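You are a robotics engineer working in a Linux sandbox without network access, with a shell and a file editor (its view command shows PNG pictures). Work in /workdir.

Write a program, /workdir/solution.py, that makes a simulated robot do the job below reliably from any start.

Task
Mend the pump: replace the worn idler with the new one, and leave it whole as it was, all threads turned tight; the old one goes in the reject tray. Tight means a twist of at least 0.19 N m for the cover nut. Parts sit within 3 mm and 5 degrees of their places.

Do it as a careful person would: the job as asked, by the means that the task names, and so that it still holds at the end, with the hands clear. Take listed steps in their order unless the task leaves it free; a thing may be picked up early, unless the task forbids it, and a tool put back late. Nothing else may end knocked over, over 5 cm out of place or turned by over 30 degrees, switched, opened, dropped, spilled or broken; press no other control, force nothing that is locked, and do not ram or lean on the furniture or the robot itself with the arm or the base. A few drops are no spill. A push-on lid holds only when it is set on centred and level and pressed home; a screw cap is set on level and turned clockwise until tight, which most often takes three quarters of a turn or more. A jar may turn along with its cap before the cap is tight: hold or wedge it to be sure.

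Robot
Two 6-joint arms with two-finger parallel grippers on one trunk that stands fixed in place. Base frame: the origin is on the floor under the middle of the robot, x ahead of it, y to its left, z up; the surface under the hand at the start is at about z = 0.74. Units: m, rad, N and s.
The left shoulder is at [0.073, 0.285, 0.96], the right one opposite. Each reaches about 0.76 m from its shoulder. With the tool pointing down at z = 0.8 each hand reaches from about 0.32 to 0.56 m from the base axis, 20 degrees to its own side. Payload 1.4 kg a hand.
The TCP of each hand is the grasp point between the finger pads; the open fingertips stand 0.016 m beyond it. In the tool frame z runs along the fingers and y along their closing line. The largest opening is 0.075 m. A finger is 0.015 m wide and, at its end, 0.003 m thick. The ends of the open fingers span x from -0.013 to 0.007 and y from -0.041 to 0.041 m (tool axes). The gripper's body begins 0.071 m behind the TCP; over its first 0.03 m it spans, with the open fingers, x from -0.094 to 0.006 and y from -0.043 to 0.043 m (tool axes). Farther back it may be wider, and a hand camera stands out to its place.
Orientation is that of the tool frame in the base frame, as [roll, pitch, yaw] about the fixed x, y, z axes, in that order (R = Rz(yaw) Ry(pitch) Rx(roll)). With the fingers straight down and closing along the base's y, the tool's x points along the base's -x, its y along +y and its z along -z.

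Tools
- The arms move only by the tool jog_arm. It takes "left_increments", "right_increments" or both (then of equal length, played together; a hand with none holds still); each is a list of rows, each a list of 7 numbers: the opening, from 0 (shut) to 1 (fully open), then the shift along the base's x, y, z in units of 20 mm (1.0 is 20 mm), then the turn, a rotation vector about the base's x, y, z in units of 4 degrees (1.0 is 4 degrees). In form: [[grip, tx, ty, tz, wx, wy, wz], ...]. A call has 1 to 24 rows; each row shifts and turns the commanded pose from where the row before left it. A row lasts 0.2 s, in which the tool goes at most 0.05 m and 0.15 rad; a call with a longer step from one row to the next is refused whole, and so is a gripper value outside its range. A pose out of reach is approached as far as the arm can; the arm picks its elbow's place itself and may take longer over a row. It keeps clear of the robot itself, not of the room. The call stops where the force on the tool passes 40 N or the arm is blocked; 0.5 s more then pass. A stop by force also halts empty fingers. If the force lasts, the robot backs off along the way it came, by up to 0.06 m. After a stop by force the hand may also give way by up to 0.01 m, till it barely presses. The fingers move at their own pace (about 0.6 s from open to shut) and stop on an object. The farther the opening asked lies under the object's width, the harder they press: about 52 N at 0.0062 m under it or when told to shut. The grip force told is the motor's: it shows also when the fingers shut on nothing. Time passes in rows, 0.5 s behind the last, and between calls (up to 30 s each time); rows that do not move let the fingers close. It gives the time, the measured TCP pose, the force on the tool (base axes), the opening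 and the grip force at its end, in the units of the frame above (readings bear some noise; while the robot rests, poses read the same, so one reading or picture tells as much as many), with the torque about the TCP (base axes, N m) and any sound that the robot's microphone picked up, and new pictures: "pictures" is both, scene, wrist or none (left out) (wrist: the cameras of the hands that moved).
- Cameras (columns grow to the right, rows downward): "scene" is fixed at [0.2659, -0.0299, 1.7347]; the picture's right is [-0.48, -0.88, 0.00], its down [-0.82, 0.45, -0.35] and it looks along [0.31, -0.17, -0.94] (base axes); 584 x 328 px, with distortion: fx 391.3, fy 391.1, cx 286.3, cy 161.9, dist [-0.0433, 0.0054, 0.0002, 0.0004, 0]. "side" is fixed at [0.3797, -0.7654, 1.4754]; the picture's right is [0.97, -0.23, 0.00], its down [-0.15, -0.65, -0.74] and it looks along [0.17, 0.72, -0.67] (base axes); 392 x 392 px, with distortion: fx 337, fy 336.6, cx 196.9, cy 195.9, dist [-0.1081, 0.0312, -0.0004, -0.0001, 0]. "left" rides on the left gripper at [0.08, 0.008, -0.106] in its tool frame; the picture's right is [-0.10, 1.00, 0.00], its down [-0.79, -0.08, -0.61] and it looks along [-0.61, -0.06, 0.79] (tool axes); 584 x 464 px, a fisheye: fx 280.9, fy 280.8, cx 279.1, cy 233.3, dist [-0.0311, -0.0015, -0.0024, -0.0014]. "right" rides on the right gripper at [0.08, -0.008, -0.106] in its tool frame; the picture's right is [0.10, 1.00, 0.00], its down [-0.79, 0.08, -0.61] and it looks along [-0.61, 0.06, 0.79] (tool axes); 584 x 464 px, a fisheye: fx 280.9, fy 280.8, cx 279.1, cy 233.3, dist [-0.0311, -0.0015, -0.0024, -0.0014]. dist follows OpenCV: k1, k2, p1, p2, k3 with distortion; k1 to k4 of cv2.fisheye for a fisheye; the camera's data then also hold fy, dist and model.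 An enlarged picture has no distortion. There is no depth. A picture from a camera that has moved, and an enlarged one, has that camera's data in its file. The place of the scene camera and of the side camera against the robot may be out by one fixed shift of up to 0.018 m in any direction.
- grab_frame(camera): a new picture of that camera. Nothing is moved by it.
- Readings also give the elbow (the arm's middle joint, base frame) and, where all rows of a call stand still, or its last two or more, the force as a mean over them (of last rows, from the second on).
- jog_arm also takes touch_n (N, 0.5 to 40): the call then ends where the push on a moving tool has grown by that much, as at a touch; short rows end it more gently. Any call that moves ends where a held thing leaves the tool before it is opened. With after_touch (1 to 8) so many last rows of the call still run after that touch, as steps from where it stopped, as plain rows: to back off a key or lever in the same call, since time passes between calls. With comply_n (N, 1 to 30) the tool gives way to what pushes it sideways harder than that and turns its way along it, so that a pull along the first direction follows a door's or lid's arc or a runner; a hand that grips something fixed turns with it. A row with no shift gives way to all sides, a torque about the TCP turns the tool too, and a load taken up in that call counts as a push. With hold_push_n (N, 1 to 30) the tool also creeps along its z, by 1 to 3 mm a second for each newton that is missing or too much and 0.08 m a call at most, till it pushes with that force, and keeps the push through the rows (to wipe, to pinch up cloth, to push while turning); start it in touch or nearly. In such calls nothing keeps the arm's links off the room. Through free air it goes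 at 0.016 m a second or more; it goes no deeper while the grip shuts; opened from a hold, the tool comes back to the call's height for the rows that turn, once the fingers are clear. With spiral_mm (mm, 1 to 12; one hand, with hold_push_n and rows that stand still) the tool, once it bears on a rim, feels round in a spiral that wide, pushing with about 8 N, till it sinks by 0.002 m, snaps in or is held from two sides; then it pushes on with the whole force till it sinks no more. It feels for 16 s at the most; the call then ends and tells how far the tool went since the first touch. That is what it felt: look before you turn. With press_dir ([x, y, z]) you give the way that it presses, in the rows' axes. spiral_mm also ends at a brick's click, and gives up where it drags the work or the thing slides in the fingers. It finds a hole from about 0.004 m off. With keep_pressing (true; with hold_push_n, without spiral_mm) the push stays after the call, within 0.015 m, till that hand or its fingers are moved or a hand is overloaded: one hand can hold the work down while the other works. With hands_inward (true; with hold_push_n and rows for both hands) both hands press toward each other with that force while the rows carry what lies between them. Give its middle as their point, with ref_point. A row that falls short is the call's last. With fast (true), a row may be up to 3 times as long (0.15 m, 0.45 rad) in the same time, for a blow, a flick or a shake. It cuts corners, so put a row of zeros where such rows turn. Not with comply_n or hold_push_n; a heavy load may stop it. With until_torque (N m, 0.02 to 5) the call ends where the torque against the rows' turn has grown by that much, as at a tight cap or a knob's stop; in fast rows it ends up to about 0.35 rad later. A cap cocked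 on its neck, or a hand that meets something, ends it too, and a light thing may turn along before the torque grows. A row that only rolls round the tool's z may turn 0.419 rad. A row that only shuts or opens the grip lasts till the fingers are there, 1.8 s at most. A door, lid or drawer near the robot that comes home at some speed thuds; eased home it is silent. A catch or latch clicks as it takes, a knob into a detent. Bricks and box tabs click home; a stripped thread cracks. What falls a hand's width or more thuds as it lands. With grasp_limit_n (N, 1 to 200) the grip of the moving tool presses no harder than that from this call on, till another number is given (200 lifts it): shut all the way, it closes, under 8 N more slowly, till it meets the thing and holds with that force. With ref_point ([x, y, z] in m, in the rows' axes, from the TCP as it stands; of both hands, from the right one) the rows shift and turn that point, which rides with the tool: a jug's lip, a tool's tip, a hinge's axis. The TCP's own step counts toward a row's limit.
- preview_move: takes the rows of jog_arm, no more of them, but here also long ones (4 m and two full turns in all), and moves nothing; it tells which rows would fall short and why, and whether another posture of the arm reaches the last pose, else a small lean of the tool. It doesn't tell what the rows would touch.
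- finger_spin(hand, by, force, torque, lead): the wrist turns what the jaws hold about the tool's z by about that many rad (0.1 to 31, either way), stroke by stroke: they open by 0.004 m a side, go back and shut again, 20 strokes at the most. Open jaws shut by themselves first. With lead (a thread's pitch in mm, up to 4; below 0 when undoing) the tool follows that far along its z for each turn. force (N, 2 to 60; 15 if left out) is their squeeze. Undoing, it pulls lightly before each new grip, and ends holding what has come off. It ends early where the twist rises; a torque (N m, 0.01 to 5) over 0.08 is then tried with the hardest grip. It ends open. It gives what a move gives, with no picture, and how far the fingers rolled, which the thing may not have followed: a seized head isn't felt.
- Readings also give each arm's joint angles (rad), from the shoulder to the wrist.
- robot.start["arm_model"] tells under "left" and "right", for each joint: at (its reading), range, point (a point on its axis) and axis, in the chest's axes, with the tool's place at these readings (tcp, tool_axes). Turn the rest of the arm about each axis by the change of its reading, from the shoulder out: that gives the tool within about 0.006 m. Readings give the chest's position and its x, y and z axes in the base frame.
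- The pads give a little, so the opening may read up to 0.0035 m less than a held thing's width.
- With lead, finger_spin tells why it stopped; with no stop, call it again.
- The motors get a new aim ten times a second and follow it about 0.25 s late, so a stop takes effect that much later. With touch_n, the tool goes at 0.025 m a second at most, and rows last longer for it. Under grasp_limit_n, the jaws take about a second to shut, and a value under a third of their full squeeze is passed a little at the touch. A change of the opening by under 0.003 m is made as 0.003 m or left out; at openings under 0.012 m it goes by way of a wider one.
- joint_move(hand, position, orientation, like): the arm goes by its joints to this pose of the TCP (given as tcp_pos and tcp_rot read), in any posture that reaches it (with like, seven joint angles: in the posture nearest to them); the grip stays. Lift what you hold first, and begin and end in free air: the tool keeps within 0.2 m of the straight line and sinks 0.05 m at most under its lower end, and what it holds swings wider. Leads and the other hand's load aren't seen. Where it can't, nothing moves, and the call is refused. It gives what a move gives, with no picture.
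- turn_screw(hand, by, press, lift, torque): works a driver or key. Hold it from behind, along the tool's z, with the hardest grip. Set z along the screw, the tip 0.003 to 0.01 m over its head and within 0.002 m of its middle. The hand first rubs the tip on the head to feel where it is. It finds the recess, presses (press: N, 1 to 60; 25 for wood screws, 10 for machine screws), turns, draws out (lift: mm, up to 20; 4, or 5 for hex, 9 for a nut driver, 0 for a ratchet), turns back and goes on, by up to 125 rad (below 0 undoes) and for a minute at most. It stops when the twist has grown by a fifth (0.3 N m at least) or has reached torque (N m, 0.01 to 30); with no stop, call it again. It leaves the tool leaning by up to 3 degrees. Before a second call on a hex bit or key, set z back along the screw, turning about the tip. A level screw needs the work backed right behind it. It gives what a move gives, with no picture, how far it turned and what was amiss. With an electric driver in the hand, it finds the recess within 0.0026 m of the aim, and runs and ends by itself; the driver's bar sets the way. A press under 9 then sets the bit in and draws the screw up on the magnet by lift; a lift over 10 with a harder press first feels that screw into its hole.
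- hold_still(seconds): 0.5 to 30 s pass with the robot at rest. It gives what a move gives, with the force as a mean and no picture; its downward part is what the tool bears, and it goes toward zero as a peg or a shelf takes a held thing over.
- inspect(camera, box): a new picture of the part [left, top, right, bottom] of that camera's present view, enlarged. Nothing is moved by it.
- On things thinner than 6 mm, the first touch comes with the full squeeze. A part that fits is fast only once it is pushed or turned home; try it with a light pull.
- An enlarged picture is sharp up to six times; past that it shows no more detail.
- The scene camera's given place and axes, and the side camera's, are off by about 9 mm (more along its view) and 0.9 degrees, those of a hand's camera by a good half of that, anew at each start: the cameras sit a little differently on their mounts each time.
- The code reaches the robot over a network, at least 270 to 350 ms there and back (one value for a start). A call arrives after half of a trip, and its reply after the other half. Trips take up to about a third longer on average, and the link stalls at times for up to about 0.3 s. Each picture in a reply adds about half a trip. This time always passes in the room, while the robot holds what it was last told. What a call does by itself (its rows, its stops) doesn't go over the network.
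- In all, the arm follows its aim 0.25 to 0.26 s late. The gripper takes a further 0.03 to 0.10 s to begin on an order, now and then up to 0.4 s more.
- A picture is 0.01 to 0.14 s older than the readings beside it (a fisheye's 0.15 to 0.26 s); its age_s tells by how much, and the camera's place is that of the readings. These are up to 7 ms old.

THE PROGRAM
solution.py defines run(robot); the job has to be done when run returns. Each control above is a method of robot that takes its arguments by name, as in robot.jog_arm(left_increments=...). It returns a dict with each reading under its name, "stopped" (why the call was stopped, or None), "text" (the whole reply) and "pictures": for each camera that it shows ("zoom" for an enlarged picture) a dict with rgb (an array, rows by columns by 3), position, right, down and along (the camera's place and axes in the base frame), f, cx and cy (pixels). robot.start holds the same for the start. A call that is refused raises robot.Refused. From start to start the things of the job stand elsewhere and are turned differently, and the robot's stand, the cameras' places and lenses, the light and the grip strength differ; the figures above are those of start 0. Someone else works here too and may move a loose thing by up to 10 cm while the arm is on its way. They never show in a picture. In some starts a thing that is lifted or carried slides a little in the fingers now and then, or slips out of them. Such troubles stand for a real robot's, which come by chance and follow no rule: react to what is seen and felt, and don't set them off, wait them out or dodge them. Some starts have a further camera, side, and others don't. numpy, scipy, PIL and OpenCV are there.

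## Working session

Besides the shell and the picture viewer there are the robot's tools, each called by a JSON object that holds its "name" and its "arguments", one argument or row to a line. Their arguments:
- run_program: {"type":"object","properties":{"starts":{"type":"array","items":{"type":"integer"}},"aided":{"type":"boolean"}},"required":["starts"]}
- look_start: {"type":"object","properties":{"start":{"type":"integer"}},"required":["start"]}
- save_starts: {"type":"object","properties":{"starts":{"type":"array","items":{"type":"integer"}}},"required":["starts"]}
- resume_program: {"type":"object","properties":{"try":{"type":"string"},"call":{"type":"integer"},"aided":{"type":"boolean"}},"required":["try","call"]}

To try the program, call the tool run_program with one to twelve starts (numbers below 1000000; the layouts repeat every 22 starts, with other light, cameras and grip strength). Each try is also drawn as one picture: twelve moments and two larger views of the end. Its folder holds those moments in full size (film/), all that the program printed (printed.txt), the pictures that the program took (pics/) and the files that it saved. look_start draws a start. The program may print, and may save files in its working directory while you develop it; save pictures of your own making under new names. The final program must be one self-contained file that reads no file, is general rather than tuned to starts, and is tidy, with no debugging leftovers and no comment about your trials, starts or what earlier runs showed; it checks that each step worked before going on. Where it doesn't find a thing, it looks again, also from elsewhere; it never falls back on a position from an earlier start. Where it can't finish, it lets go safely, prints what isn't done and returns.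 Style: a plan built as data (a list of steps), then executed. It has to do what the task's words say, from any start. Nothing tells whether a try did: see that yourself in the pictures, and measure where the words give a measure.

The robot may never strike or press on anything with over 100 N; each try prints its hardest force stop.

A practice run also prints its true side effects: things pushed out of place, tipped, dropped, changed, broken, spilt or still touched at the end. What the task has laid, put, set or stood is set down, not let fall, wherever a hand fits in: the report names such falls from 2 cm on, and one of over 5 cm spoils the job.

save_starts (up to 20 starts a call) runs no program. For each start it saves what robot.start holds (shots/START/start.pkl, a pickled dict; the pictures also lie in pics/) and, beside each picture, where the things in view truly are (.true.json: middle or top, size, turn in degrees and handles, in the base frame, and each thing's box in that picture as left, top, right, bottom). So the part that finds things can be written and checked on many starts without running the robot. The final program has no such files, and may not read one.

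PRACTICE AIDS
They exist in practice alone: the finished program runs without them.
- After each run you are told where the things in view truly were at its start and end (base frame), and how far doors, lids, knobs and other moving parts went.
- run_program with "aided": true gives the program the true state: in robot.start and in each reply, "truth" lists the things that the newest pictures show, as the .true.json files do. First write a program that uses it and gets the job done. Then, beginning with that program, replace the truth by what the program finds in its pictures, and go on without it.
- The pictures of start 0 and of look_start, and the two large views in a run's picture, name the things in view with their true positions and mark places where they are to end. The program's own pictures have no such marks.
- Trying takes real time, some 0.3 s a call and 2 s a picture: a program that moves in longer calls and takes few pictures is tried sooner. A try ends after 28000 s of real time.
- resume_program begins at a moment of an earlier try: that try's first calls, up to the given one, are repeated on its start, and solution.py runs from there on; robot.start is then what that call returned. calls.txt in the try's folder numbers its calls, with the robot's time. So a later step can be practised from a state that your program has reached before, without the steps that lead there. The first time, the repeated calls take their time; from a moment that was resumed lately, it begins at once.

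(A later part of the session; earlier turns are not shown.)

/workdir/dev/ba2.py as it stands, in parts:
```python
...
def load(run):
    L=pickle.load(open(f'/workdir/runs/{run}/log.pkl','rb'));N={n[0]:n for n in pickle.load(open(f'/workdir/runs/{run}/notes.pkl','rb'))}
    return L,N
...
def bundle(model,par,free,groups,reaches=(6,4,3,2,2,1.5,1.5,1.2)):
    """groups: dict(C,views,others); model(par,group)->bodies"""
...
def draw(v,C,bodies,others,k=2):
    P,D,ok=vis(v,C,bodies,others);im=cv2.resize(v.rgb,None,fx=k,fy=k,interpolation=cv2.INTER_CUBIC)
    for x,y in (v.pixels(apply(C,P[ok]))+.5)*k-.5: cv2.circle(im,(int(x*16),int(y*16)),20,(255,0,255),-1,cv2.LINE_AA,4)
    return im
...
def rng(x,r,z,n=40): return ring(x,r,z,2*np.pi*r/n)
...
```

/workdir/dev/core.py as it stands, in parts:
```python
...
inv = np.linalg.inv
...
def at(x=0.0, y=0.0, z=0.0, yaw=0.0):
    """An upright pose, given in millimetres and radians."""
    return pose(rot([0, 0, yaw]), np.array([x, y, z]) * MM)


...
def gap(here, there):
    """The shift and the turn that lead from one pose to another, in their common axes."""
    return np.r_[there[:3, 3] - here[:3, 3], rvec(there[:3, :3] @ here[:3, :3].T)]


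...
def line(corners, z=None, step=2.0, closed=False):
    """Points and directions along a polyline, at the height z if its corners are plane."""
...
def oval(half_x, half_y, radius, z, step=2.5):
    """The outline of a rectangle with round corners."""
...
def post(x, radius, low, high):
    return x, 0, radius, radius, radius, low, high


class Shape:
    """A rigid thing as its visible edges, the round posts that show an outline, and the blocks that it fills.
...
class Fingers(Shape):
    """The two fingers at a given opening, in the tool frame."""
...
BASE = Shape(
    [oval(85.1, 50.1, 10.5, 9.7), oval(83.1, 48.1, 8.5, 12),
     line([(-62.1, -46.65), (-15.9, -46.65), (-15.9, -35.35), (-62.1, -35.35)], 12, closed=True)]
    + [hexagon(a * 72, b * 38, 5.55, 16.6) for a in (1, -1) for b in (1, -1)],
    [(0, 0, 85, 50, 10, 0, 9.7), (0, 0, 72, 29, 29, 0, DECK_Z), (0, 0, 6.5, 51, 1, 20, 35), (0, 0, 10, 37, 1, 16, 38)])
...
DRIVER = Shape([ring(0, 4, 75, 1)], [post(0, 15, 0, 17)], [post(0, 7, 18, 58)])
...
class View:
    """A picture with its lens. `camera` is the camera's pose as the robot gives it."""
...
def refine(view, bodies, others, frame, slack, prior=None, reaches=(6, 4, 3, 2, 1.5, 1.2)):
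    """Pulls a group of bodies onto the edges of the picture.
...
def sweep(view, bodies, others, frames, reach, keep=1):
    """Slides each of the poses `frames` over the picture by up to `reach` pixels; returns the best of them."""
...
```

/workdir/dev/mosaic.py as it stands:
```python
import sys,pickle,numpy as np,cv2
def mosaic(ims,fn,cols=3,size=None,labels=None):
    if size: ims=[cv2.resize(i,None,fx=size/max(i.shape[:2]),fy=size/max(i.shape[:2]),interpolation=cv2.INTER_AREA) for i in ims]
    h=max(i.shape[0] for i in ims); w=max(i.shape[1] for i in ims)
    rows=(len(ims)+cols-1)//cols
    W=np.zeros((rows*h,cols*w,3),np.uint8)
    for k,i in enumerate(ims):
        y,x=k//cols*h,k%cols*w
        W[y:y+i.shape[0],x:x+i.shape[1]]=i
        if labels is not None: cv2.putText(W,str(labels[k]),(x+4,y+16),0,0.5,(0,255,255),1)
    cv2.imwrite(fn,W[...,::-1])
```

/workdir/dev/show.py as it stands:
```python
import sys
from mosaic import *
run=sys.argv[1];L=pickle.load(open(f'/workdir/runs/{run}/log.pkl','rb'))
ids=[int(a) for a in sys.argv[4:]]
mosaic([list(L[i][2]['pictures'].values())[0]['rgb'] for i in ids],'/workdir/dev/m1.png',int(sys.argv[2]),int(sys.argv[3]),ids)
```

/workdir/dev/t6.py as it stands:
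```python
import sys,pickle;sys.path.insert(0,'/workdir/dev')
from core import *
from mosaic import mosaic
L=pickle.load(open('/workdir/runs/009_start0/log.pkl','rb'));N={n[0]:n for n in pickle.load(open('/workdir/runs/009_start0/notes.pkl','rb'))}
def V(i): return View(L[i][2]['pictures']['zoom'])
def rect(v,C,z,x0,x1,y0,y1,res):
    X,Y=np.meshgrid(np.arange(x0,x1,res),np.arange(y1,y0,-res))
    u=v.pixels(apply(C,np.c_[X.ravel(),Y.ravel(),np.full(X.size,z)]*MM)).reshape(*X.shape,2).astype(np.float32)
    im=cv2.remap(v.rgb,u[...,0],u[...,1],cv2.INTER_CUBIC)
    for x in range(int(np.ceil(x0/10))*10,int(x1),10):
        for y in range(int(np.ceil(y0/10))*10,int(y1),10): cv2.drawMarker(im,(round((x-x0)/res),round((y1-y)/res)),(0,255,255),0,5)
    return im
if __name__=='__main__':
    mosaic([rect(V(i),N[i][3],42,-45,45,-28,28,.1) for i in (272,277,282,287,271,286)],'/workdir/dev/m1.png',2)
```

View /workdir/dev/m1.png

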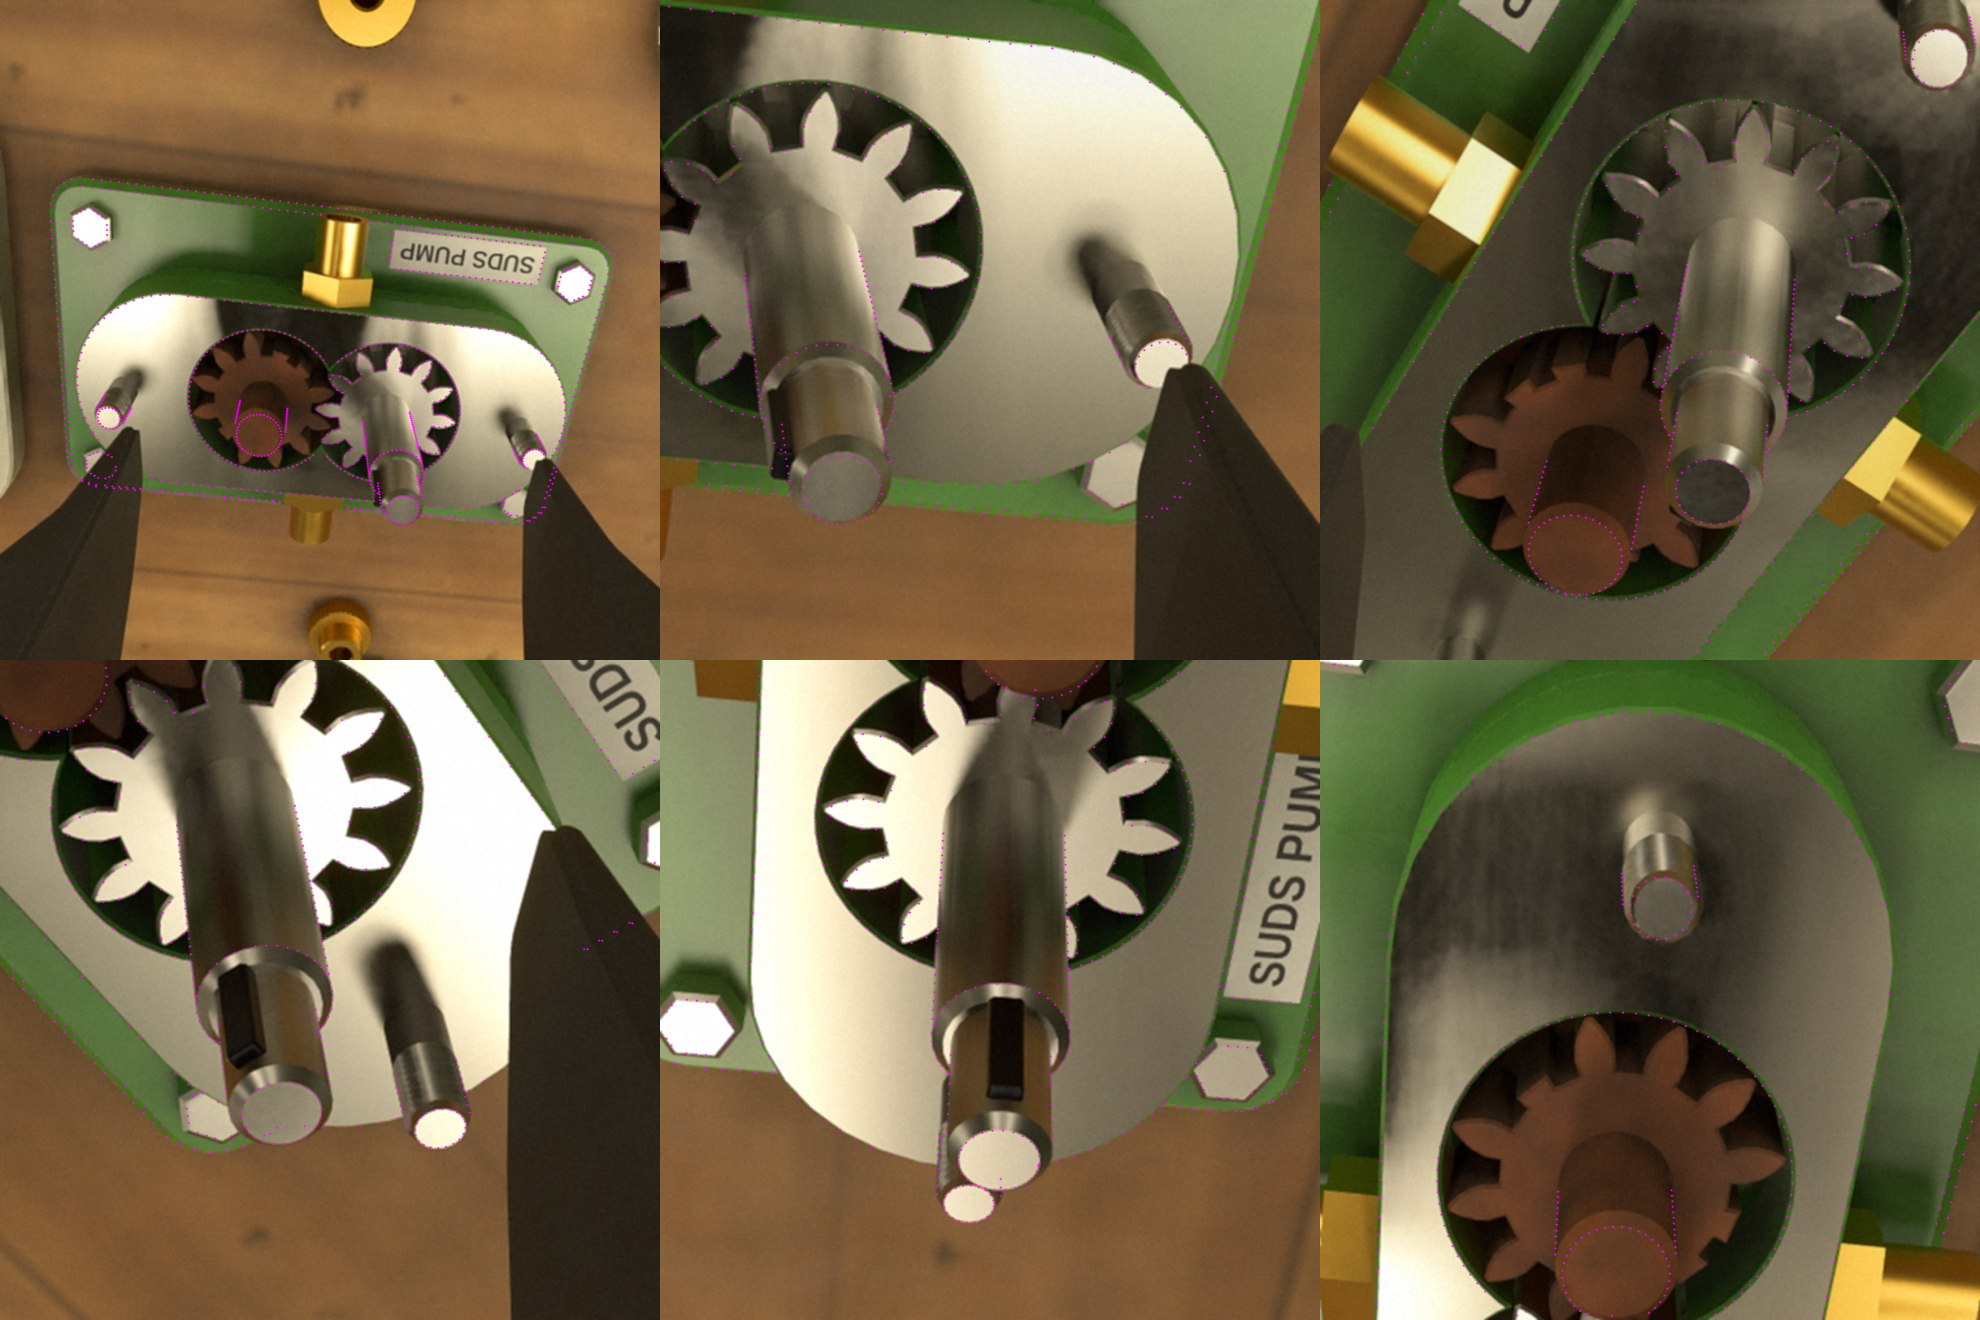

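```bash
cd /workdir/dev && python3 -c "
import pickle
n=pickle.load(open('../runs/006_start0/notes.pkl','rb'))
print([(a[0],a[1]) for a in n if a[1] not in ('','stroke')][:30]); print(n[0])"; cat e1.py | head -70; ls ../runs/*/log.pkl
```

```text
[(34, 'handpulley'), (39, 'handpulley'), (47, 'parkpulley'), (50, 'nopulley'), (52, 'nopulley'), (54, 'nopulley'), (56, 'nopulley'), (57, 'nopulleyz'), (58, 'nopulleyz'), (59, 'nopulleyz'), (88, 'spin'), (90, 'spin'), (92, 'spin'), (93, 'handnut'), (95, 'handnut'), (105, 'parknut'), (140, 'spin'), (142, 'spin'), (144, 'spin'), (146, 'spin'), (147, 'handnut'), (149, 'handnut'), (158, 'parknut'), (161, 'nonuts'), (163, 'nonuts'), (165, 'nonuts'), (167, 'nonuts'), (168, 'nonutsz'), (169, 'nonutsz'), (170, 'nonutsz')]
(4, '', ['base', 'driver', 'cover', 'n1', 'n2', 'pulley'], array([[-9.98875663e-01, -4.64341914e-02,  9.55385551e-03,
        -6.77864117e-04],
       [-3.13987602e-02,  7.98995454e-01,  6.00516763e-01,
        -7.69989605e-02],
       [-3.55179974e-02,  5.99541600e-01, -7.99555090e-01,
         3.06143706e-01],
       [ 0.00000000e+00,  0.00000000e+00,  0.00000000e+00,
         1.00000000e+00]]), array([[ 0.0925304 , -0.78753017, -0.60929004,  0.08097162],
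       [ 0.99569052,  0.06936931,  0.06154905, -0.00815206],
       [-0.00620571, -0.61235948,  0.7905551 , -0.11710513],
       [ 0.        ,  0.        ,  0.        ,  1.        ]]), 0.0749, None)
def run(robot):
    robot=Log(robot)
    try: main(robot)
    except Exception: traceback.print_exc(file=__import__('sys').stdout)
    robot.save()
def main(robot):
    T={t['name']:t for t in robot.start['truth']}
    c=np.array(T['pump cover']['centre'])
    arm=Arm(robot);arm.first_guess=pose(rot([0,0,-np.pi/2]),[c[0],c[1],.74])
    robot.jog_arm(left_increments=[[1,0,1.5,0,0,0,0]]*9)
    print('calib',arm.calibrate(),fg(gap(MOUNT,arm.mount)))
    on={'base':(BASE,at()),'driver':(DRIVER,at(-18,0,24)),'cover':(COVER,at(0,0,42)),'n1':(NUT,at(58,0,56)),'n2':(NUT,at(-58,0,56)),'pulley':(PULLEY,at(-18,0,82))}
    def see(first=False,held=None,tag=''):
        C=inv(arm.camera);v=arm.look(apply(C,np.vstack([BASE.points,[[-.018,0,.1]]])));C=inv(arm.camera);pred=arm.tool
        B=[b for k,b in on.items() if k!='driver'];O=[arm.fingers(),(DRIVER,C@on['driver'][1])]+([(held[0],inv(arm.mount)@held[1])] if held else [])
        if first: C=sweep(v,B,[],[pose(rot([0,0,a*DEG]))@C for a in(-6,-3,0,3,6)],130)[0]
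        m=refine(v,B,O,C,[.02]*3+[.1]*3)
        arm.sighted(inv(m.frame)@inv(arm.mount))
        print(len(robot.log)-1,'see',tag,round(m.support,2),m.count,'pred err',fg(gap(pred,arm.tool)),'left',fg(gap(arm.model(arm.read,arm.angles,arm.errors),arm.tool)))
        robot.notes.append((len(robot.log)-1,tag,list(on),m.frame,arm.mount,arm.width,held and held[1]))
    def servo(t,held=None):
        for i in range(3):
            arm.go(t,within=.6*MM);see(held=held)
            g=gap(arm.tool,t);print('   err',fg(g))
            if norm(g[:3])<.8*MM: break
    def survey(tag):
        for x,y,z,yaw in[(0,-30,140,-90),(-20,0,130,-150),(20,-10,130,-40),(30,0,125,0)]:
            arm.go(tool_at(x,y,z,yaw*DEG));see(tag=tag)
        for x in(-18,18,58):
            arm.look(apply(inv(arm.camera),np.array([[x-20,-20,50],[x+20,20,70]])*MM));robot.notes.append((len(robot.log)-1,tag+'z',list(on),inv(arm.camera),arm.mount,arm.width,None))
    def park(name,x,y,G,opening):
        shape=on[name][0] if name in on else None
        t=at(x,y,0)@inv(G);up=t.copy();up[2,3]=arm.tool[2,3]
        arm.go(up);arm.go(at(0,0,8)@t,within=MM);print(short(arm.reply))
        arm.go(at(0,0,-6)@t,pace=.002,touch_n=5);print('down',short(arm.reply),fg(gap(t,arm.tool)))
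        arm.grip(opening);arm.go(at(0,0,40)@t)
        arm.look(apply(inv(arm.camera)@at(x,y,10),np.array([[-1,-1,0],[1,1,0]])*(.07 if name=='cover' else .02)));robot.notes.append((len(robot.log)-1,'park'+name,[],inv(arm.camera)@at(x,y,0),arm.mount,arm.width,None))
        arm.go(up)
    def inhand(name,G):
        arm.look(apply(inv(arm.mount)@G,np.array([[-1,-1,0],[1,1,.5]])*(.07 if name=='cover' else .025)));robot.notes.append((len(robot.log)-1,'hand'+name,[],inv(arm.mount)@G,arm.mount,arm.width,None))
    arm.go(tool_at(0,-40,170,-90*DEG));see(True)
    arm.go(tool_at(30,0,140,0));see(True);print(arm.errors[:6]/DEG,arm.errors[6:]*1000)
    servo(tool_at(-16,0,125));servo(tool_at(-16,0,97))
    G=inv(arm.tool)@on['pulley'][1];arm.grip(0);print('grip',short(arm.reply));see();inhand('pulley',G)
    del on['pulley']
    for z in(103,110,130): arm.go(tool_at(-16,0,z),pace=.003);print('lift',short(arm.reply))
    see(held=(PULLEY,G));inhand('pulley',G)
    park('pulley',-110,-110,G,.075)
    survey('nopulley')
    for name,x,px in(('n1',58,-50),('n2',-58,0)):
        arm.opening=.045;yaw=-60*DEG
        arm.go(tool_at(x,0,125,yaw));servo(tool_at(x,0,100,yaw));servo(tool_at(x,0,77,yaw))
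        for i in range(4):
            r=arm.note(robot.finger_spin(hand='right',by=-12,lead=-1.25,force=30));print('spin',short(r));print(fmt(arm.tool),arm.angles)
            see(tag='spin')
            if r['right_gripper_force']>5: break
        arm.opening=0 if r['right_gripper_force']>5 else .045
        G=inv(arm.tool)@at(x,0,arm.tool[2,3]*1000-21);del on[name];inhand('nut',G)
        arm.go(at(0,0,125-arm.tool[2,3]*1000)@arm.tool,pace=.005);print('lift',short(arm.reply));inhand('nut',G)
        G=inv(tool_at(0,0,21))
        park('nut',px,-110,G,.045)
    survey('nonuts')
../runs/004_start0/log.pkl
../runs/005_start0/log.pkl
../runs/006_start0/log.pkl
../runs/007_start3/log.pkl
../runs/007_start7/log.pkl
../runs/007_start9/log.pkl
../runs/008_start0/log.pkl
../runs/009_start0/log.pkl
```

```bash
cd /workdir/dev && python3 show.py 006_start0 3 600 33 34 38 39 47 93 && cp m1.png m2.png && python3 - <<'E'
import pickle,numpy as np,cv2
from mosaic import *
ims=[pickle.load(open(f'/workdir/shots/{i}/start.pkl','rb'))['pictures']['scene']['rgb'] for i in range(0,24)]
mosaic(ims,'/workdir/dev/m1.png',4,490,list(range(24)))
E
```

```text
(no output)
```

View /workdir/dev/m2.png

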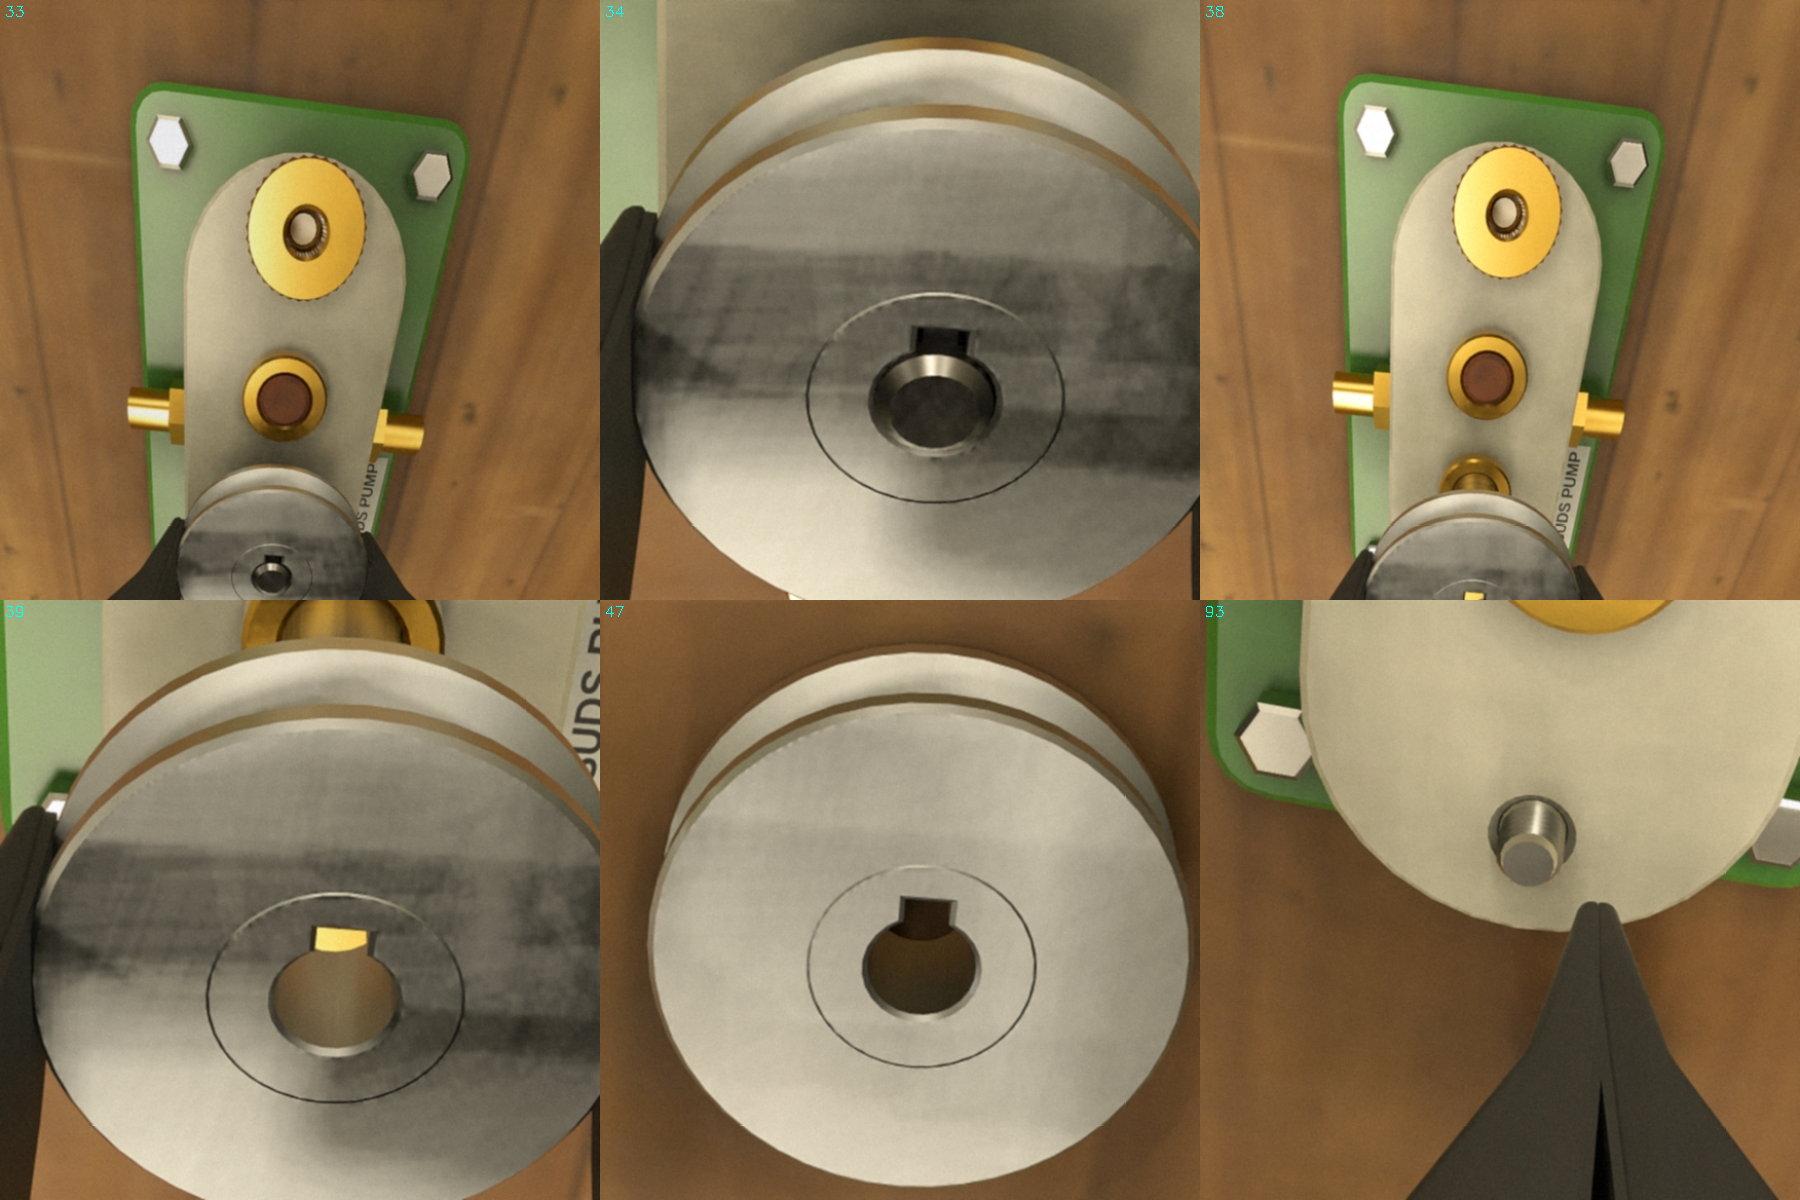

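View /workdir/dev/m1.png

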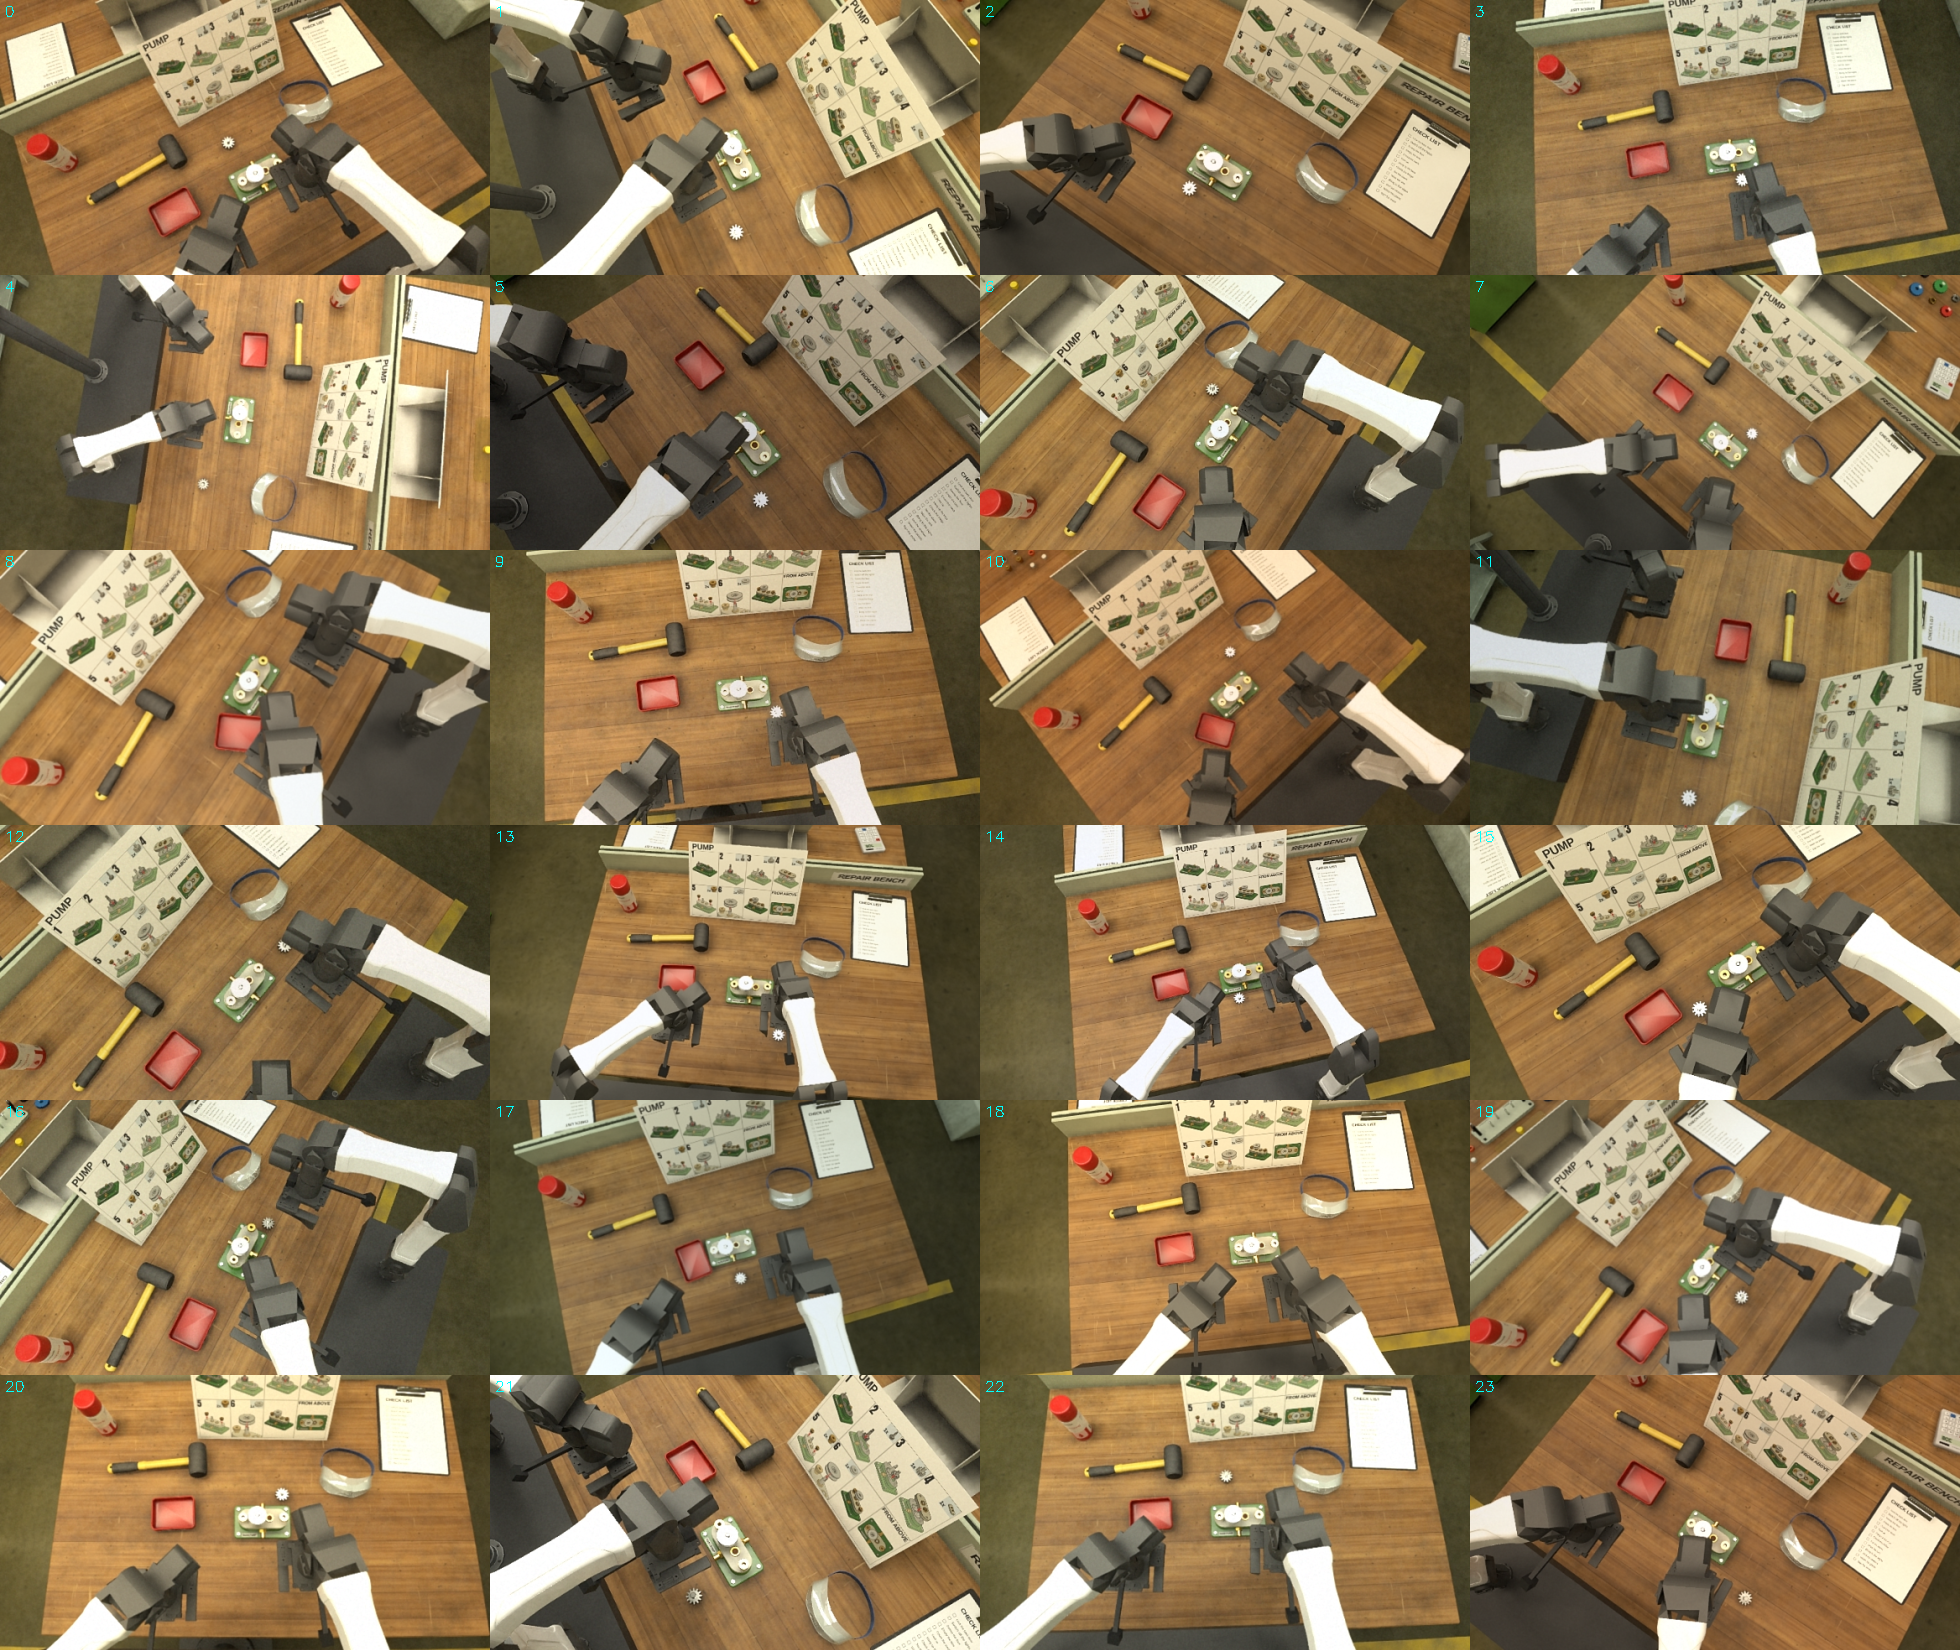

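```bash
cd /workdir/dev && cat > t8.py <<'E'
from ba2 import *
from t6 import rect
L,N=load('006_start0')
V=lambda i:View(L[i][2]['pictures']['zoom'])
print([ (i,N[i][1],N[i][2]) for i in N if 20<i<48])
def pul(p,g):
    b=rng(0,p['br'],16,32);b=b[abs(np.arctan2(b[:,1],b[:,0]))>.6]
    key=line([(5.2,-p['kw']),(p['kl'],-p['kw']),(p['kl'],p['kw']),(5.2,p['kw'])],16,.8)
    return [(Shape([rng(0,p['r1'],p['z1'],80),rng(0,p['r2'],p['z2'],80),rng(0,p['r2'],p['z3'],80),rng(0,p['r3'],16,50),b,key],[(0,0,25.5,25.5,25.5,13.2,16),(0,0,25.5,25.5,25.5,0,2),(0,0,17,17,17,0,15)]),at())]
par=dict(r1=25.8,z1=15.4,r2=26,z2=13.3,z3=2,r3=11.2,br=5.5,kw=2.6,kl=8.2)
G=[dict(C=N[i][3],views=[V(i)],others=[] if i==47 else [(Fingers(N[i][5]),inv(N[i][4]))]) for i in (34,39,47)]
for g in G:
    g['C']=sweep(g['views'][0],pul(par,0),g['others'],[g['C']@at(0,0,z) for z in range(-8,9,2)],60)[0]
    m=refine(g['views'][0],pul(par,0),g['others'],g['C'],[.01]*3+[.05]*3);g['C']=m.frame;print(m.support)
bundle(pul,par,[k for k in par if k!='r2'],G)
for g,i in zip(G,(34,39,47)): print(gap(np.eye(4),inv(N[i][3])@g['C'])*[1e3,1e3,1e3,57,57,57])
ims=[draw(g['views'][0],g['C'],pul(par,0),g['others']) for g in G]
L,N=load('009_start0')
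def nut(p,g):
    return [(Shape([rng(0,p['r1'],21,60),rng(0,p['r2'],21,24),rng(0,p['r3'],p['z3'],60),rng(0,p['r4'],p['z4'],40)],[(0,0,12.4,12.4,12.4,10,21)],[post(0,p['r5'],1,9)]),at())]
par=dict(r1=12.2,r2=4.9,r3=13,z3=10,r4=7.8,z4=.5,r5=8)
G=[dict(C=inv(N[212][4])@N[212][6],views=[V(212)],others=[(Fingers(N[212][5]),inv(N[212][4]))]),dict(C=N[219][3]@at(0,-110,0),views=[V(219)],others=[])]
for g in G:
    g['C']=sweep(g['views'][0],nut(par,0),g['others'],[g['C']@at(0,0,z) for z in range(-8,9,2)],160)[0]
    m=refine(g['views'][0],nut(par,0),g['others'],g['C'],[.01]*3+[.05]*3);g['C']=m.frame;print(m.support)
bundle(nut,par,[k for k in par if k!='r1'],G)
ims+=[draw(g['views'][0],g['C'],nut(par,0),g['others']) for g in G]
def cov(p,g):
    return [(BASE,at()),(Shape([oval(p['x'],p['y'],p['y'],p['z']),oval(p['x2'],p['y2'],p['y2'],p['z2'])]+[rng(x,p['br'],p['bz']) for x in(18,-18)]+[rng(x,p['bi'],p['bz2']) for x in(18,-18)]+[rng(x,p['h'],14,24) for x in(58,-58)],[(0,0,72,29,29,0,13),(0,0,71,28,28,0,14)]+[post(x,11.3,13,21) for x in(18,-18)]),at(0,0,42))]
par=dict(x=72.2,y=29.1,z=13,x2=71,y2=28,z2=14,br=11.35,bz=21,bi=7.5,bz2=21,h=5.2)
G=[dict(C=N[i][3],views=[V(i+k) for k in range(3)],others=[(Fingers(N[i][5]),inv(N[i][4])),(DRIVER,N[i][3]@at(-18,0,24))]) for i in (222,226,230,234)]
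bundle(cov,par,list(par),G)
ims+=[draw(G[1]['views'][2],G[1]['C'],cov(par,0),G[1]['others'])]
mosaic(ims,'/workdir/dev/m1.png',3,660)
E
python3 t8.py
```

```text
[(22, '', ['base', 'driver', 'cover', 'n1', 'n2', 'pulley']), (25, '', ['base', 'driver', 'cover', 'n1', 'n2', 'pulley']), (31, '', ['base', 'driver', 'cover', 'n1', 'n2', 'pulley']), (33, '', ['base', 'driver', 'cover', 'n1', 'n2', 'pulley']), (34, 'handpulley', []), (38, '', ['base', 'driver', 'cover', 'n1', 'n2']), (39, 'handpulley', []), (47, 'parkpulley', [])]
0.4479166666666667
0.47643979057591623
0.5114503816793893
r1=25.61(0.03) z1=15.09(0.04) z2=13.69(0.08) z3=3.08(0.10) r3=10.87(0.02) br=5.64(0.02) kw=2.60(1.83) kl=7.45(0.04)
med [0.36, 0.42, 0.37]
[-0.19  0.22  0.44 -0.03  1.14  0.65]
[ 1.08  0.33  1.57  0.11 -0.46 -3.23]
[-0.11 -2.33  1.31 -0.53  1.39  0.18]
0.5089285714285714
0.7251908396946565
r2=4.97(0.03) r3=12.97(0.09) z3=10.05(0.21) r4=9.90(0.40) z4=5.08(0.82) r5=8.00(1.83)
med [0.81, 0.26]
x=71.97(0.03) y=29.11(0.02) z=12.99(0.06) x2=71.83(0.04) y2=29.04(0.03) z2=13.19(0.07) br=11.39(0.02) bz=21.07(0.08) bi=7.80(0.02) bz2=21.03(0.08) h=5.27(0.02)
med [0.55, 0.49, 0.48, 0.57]
```

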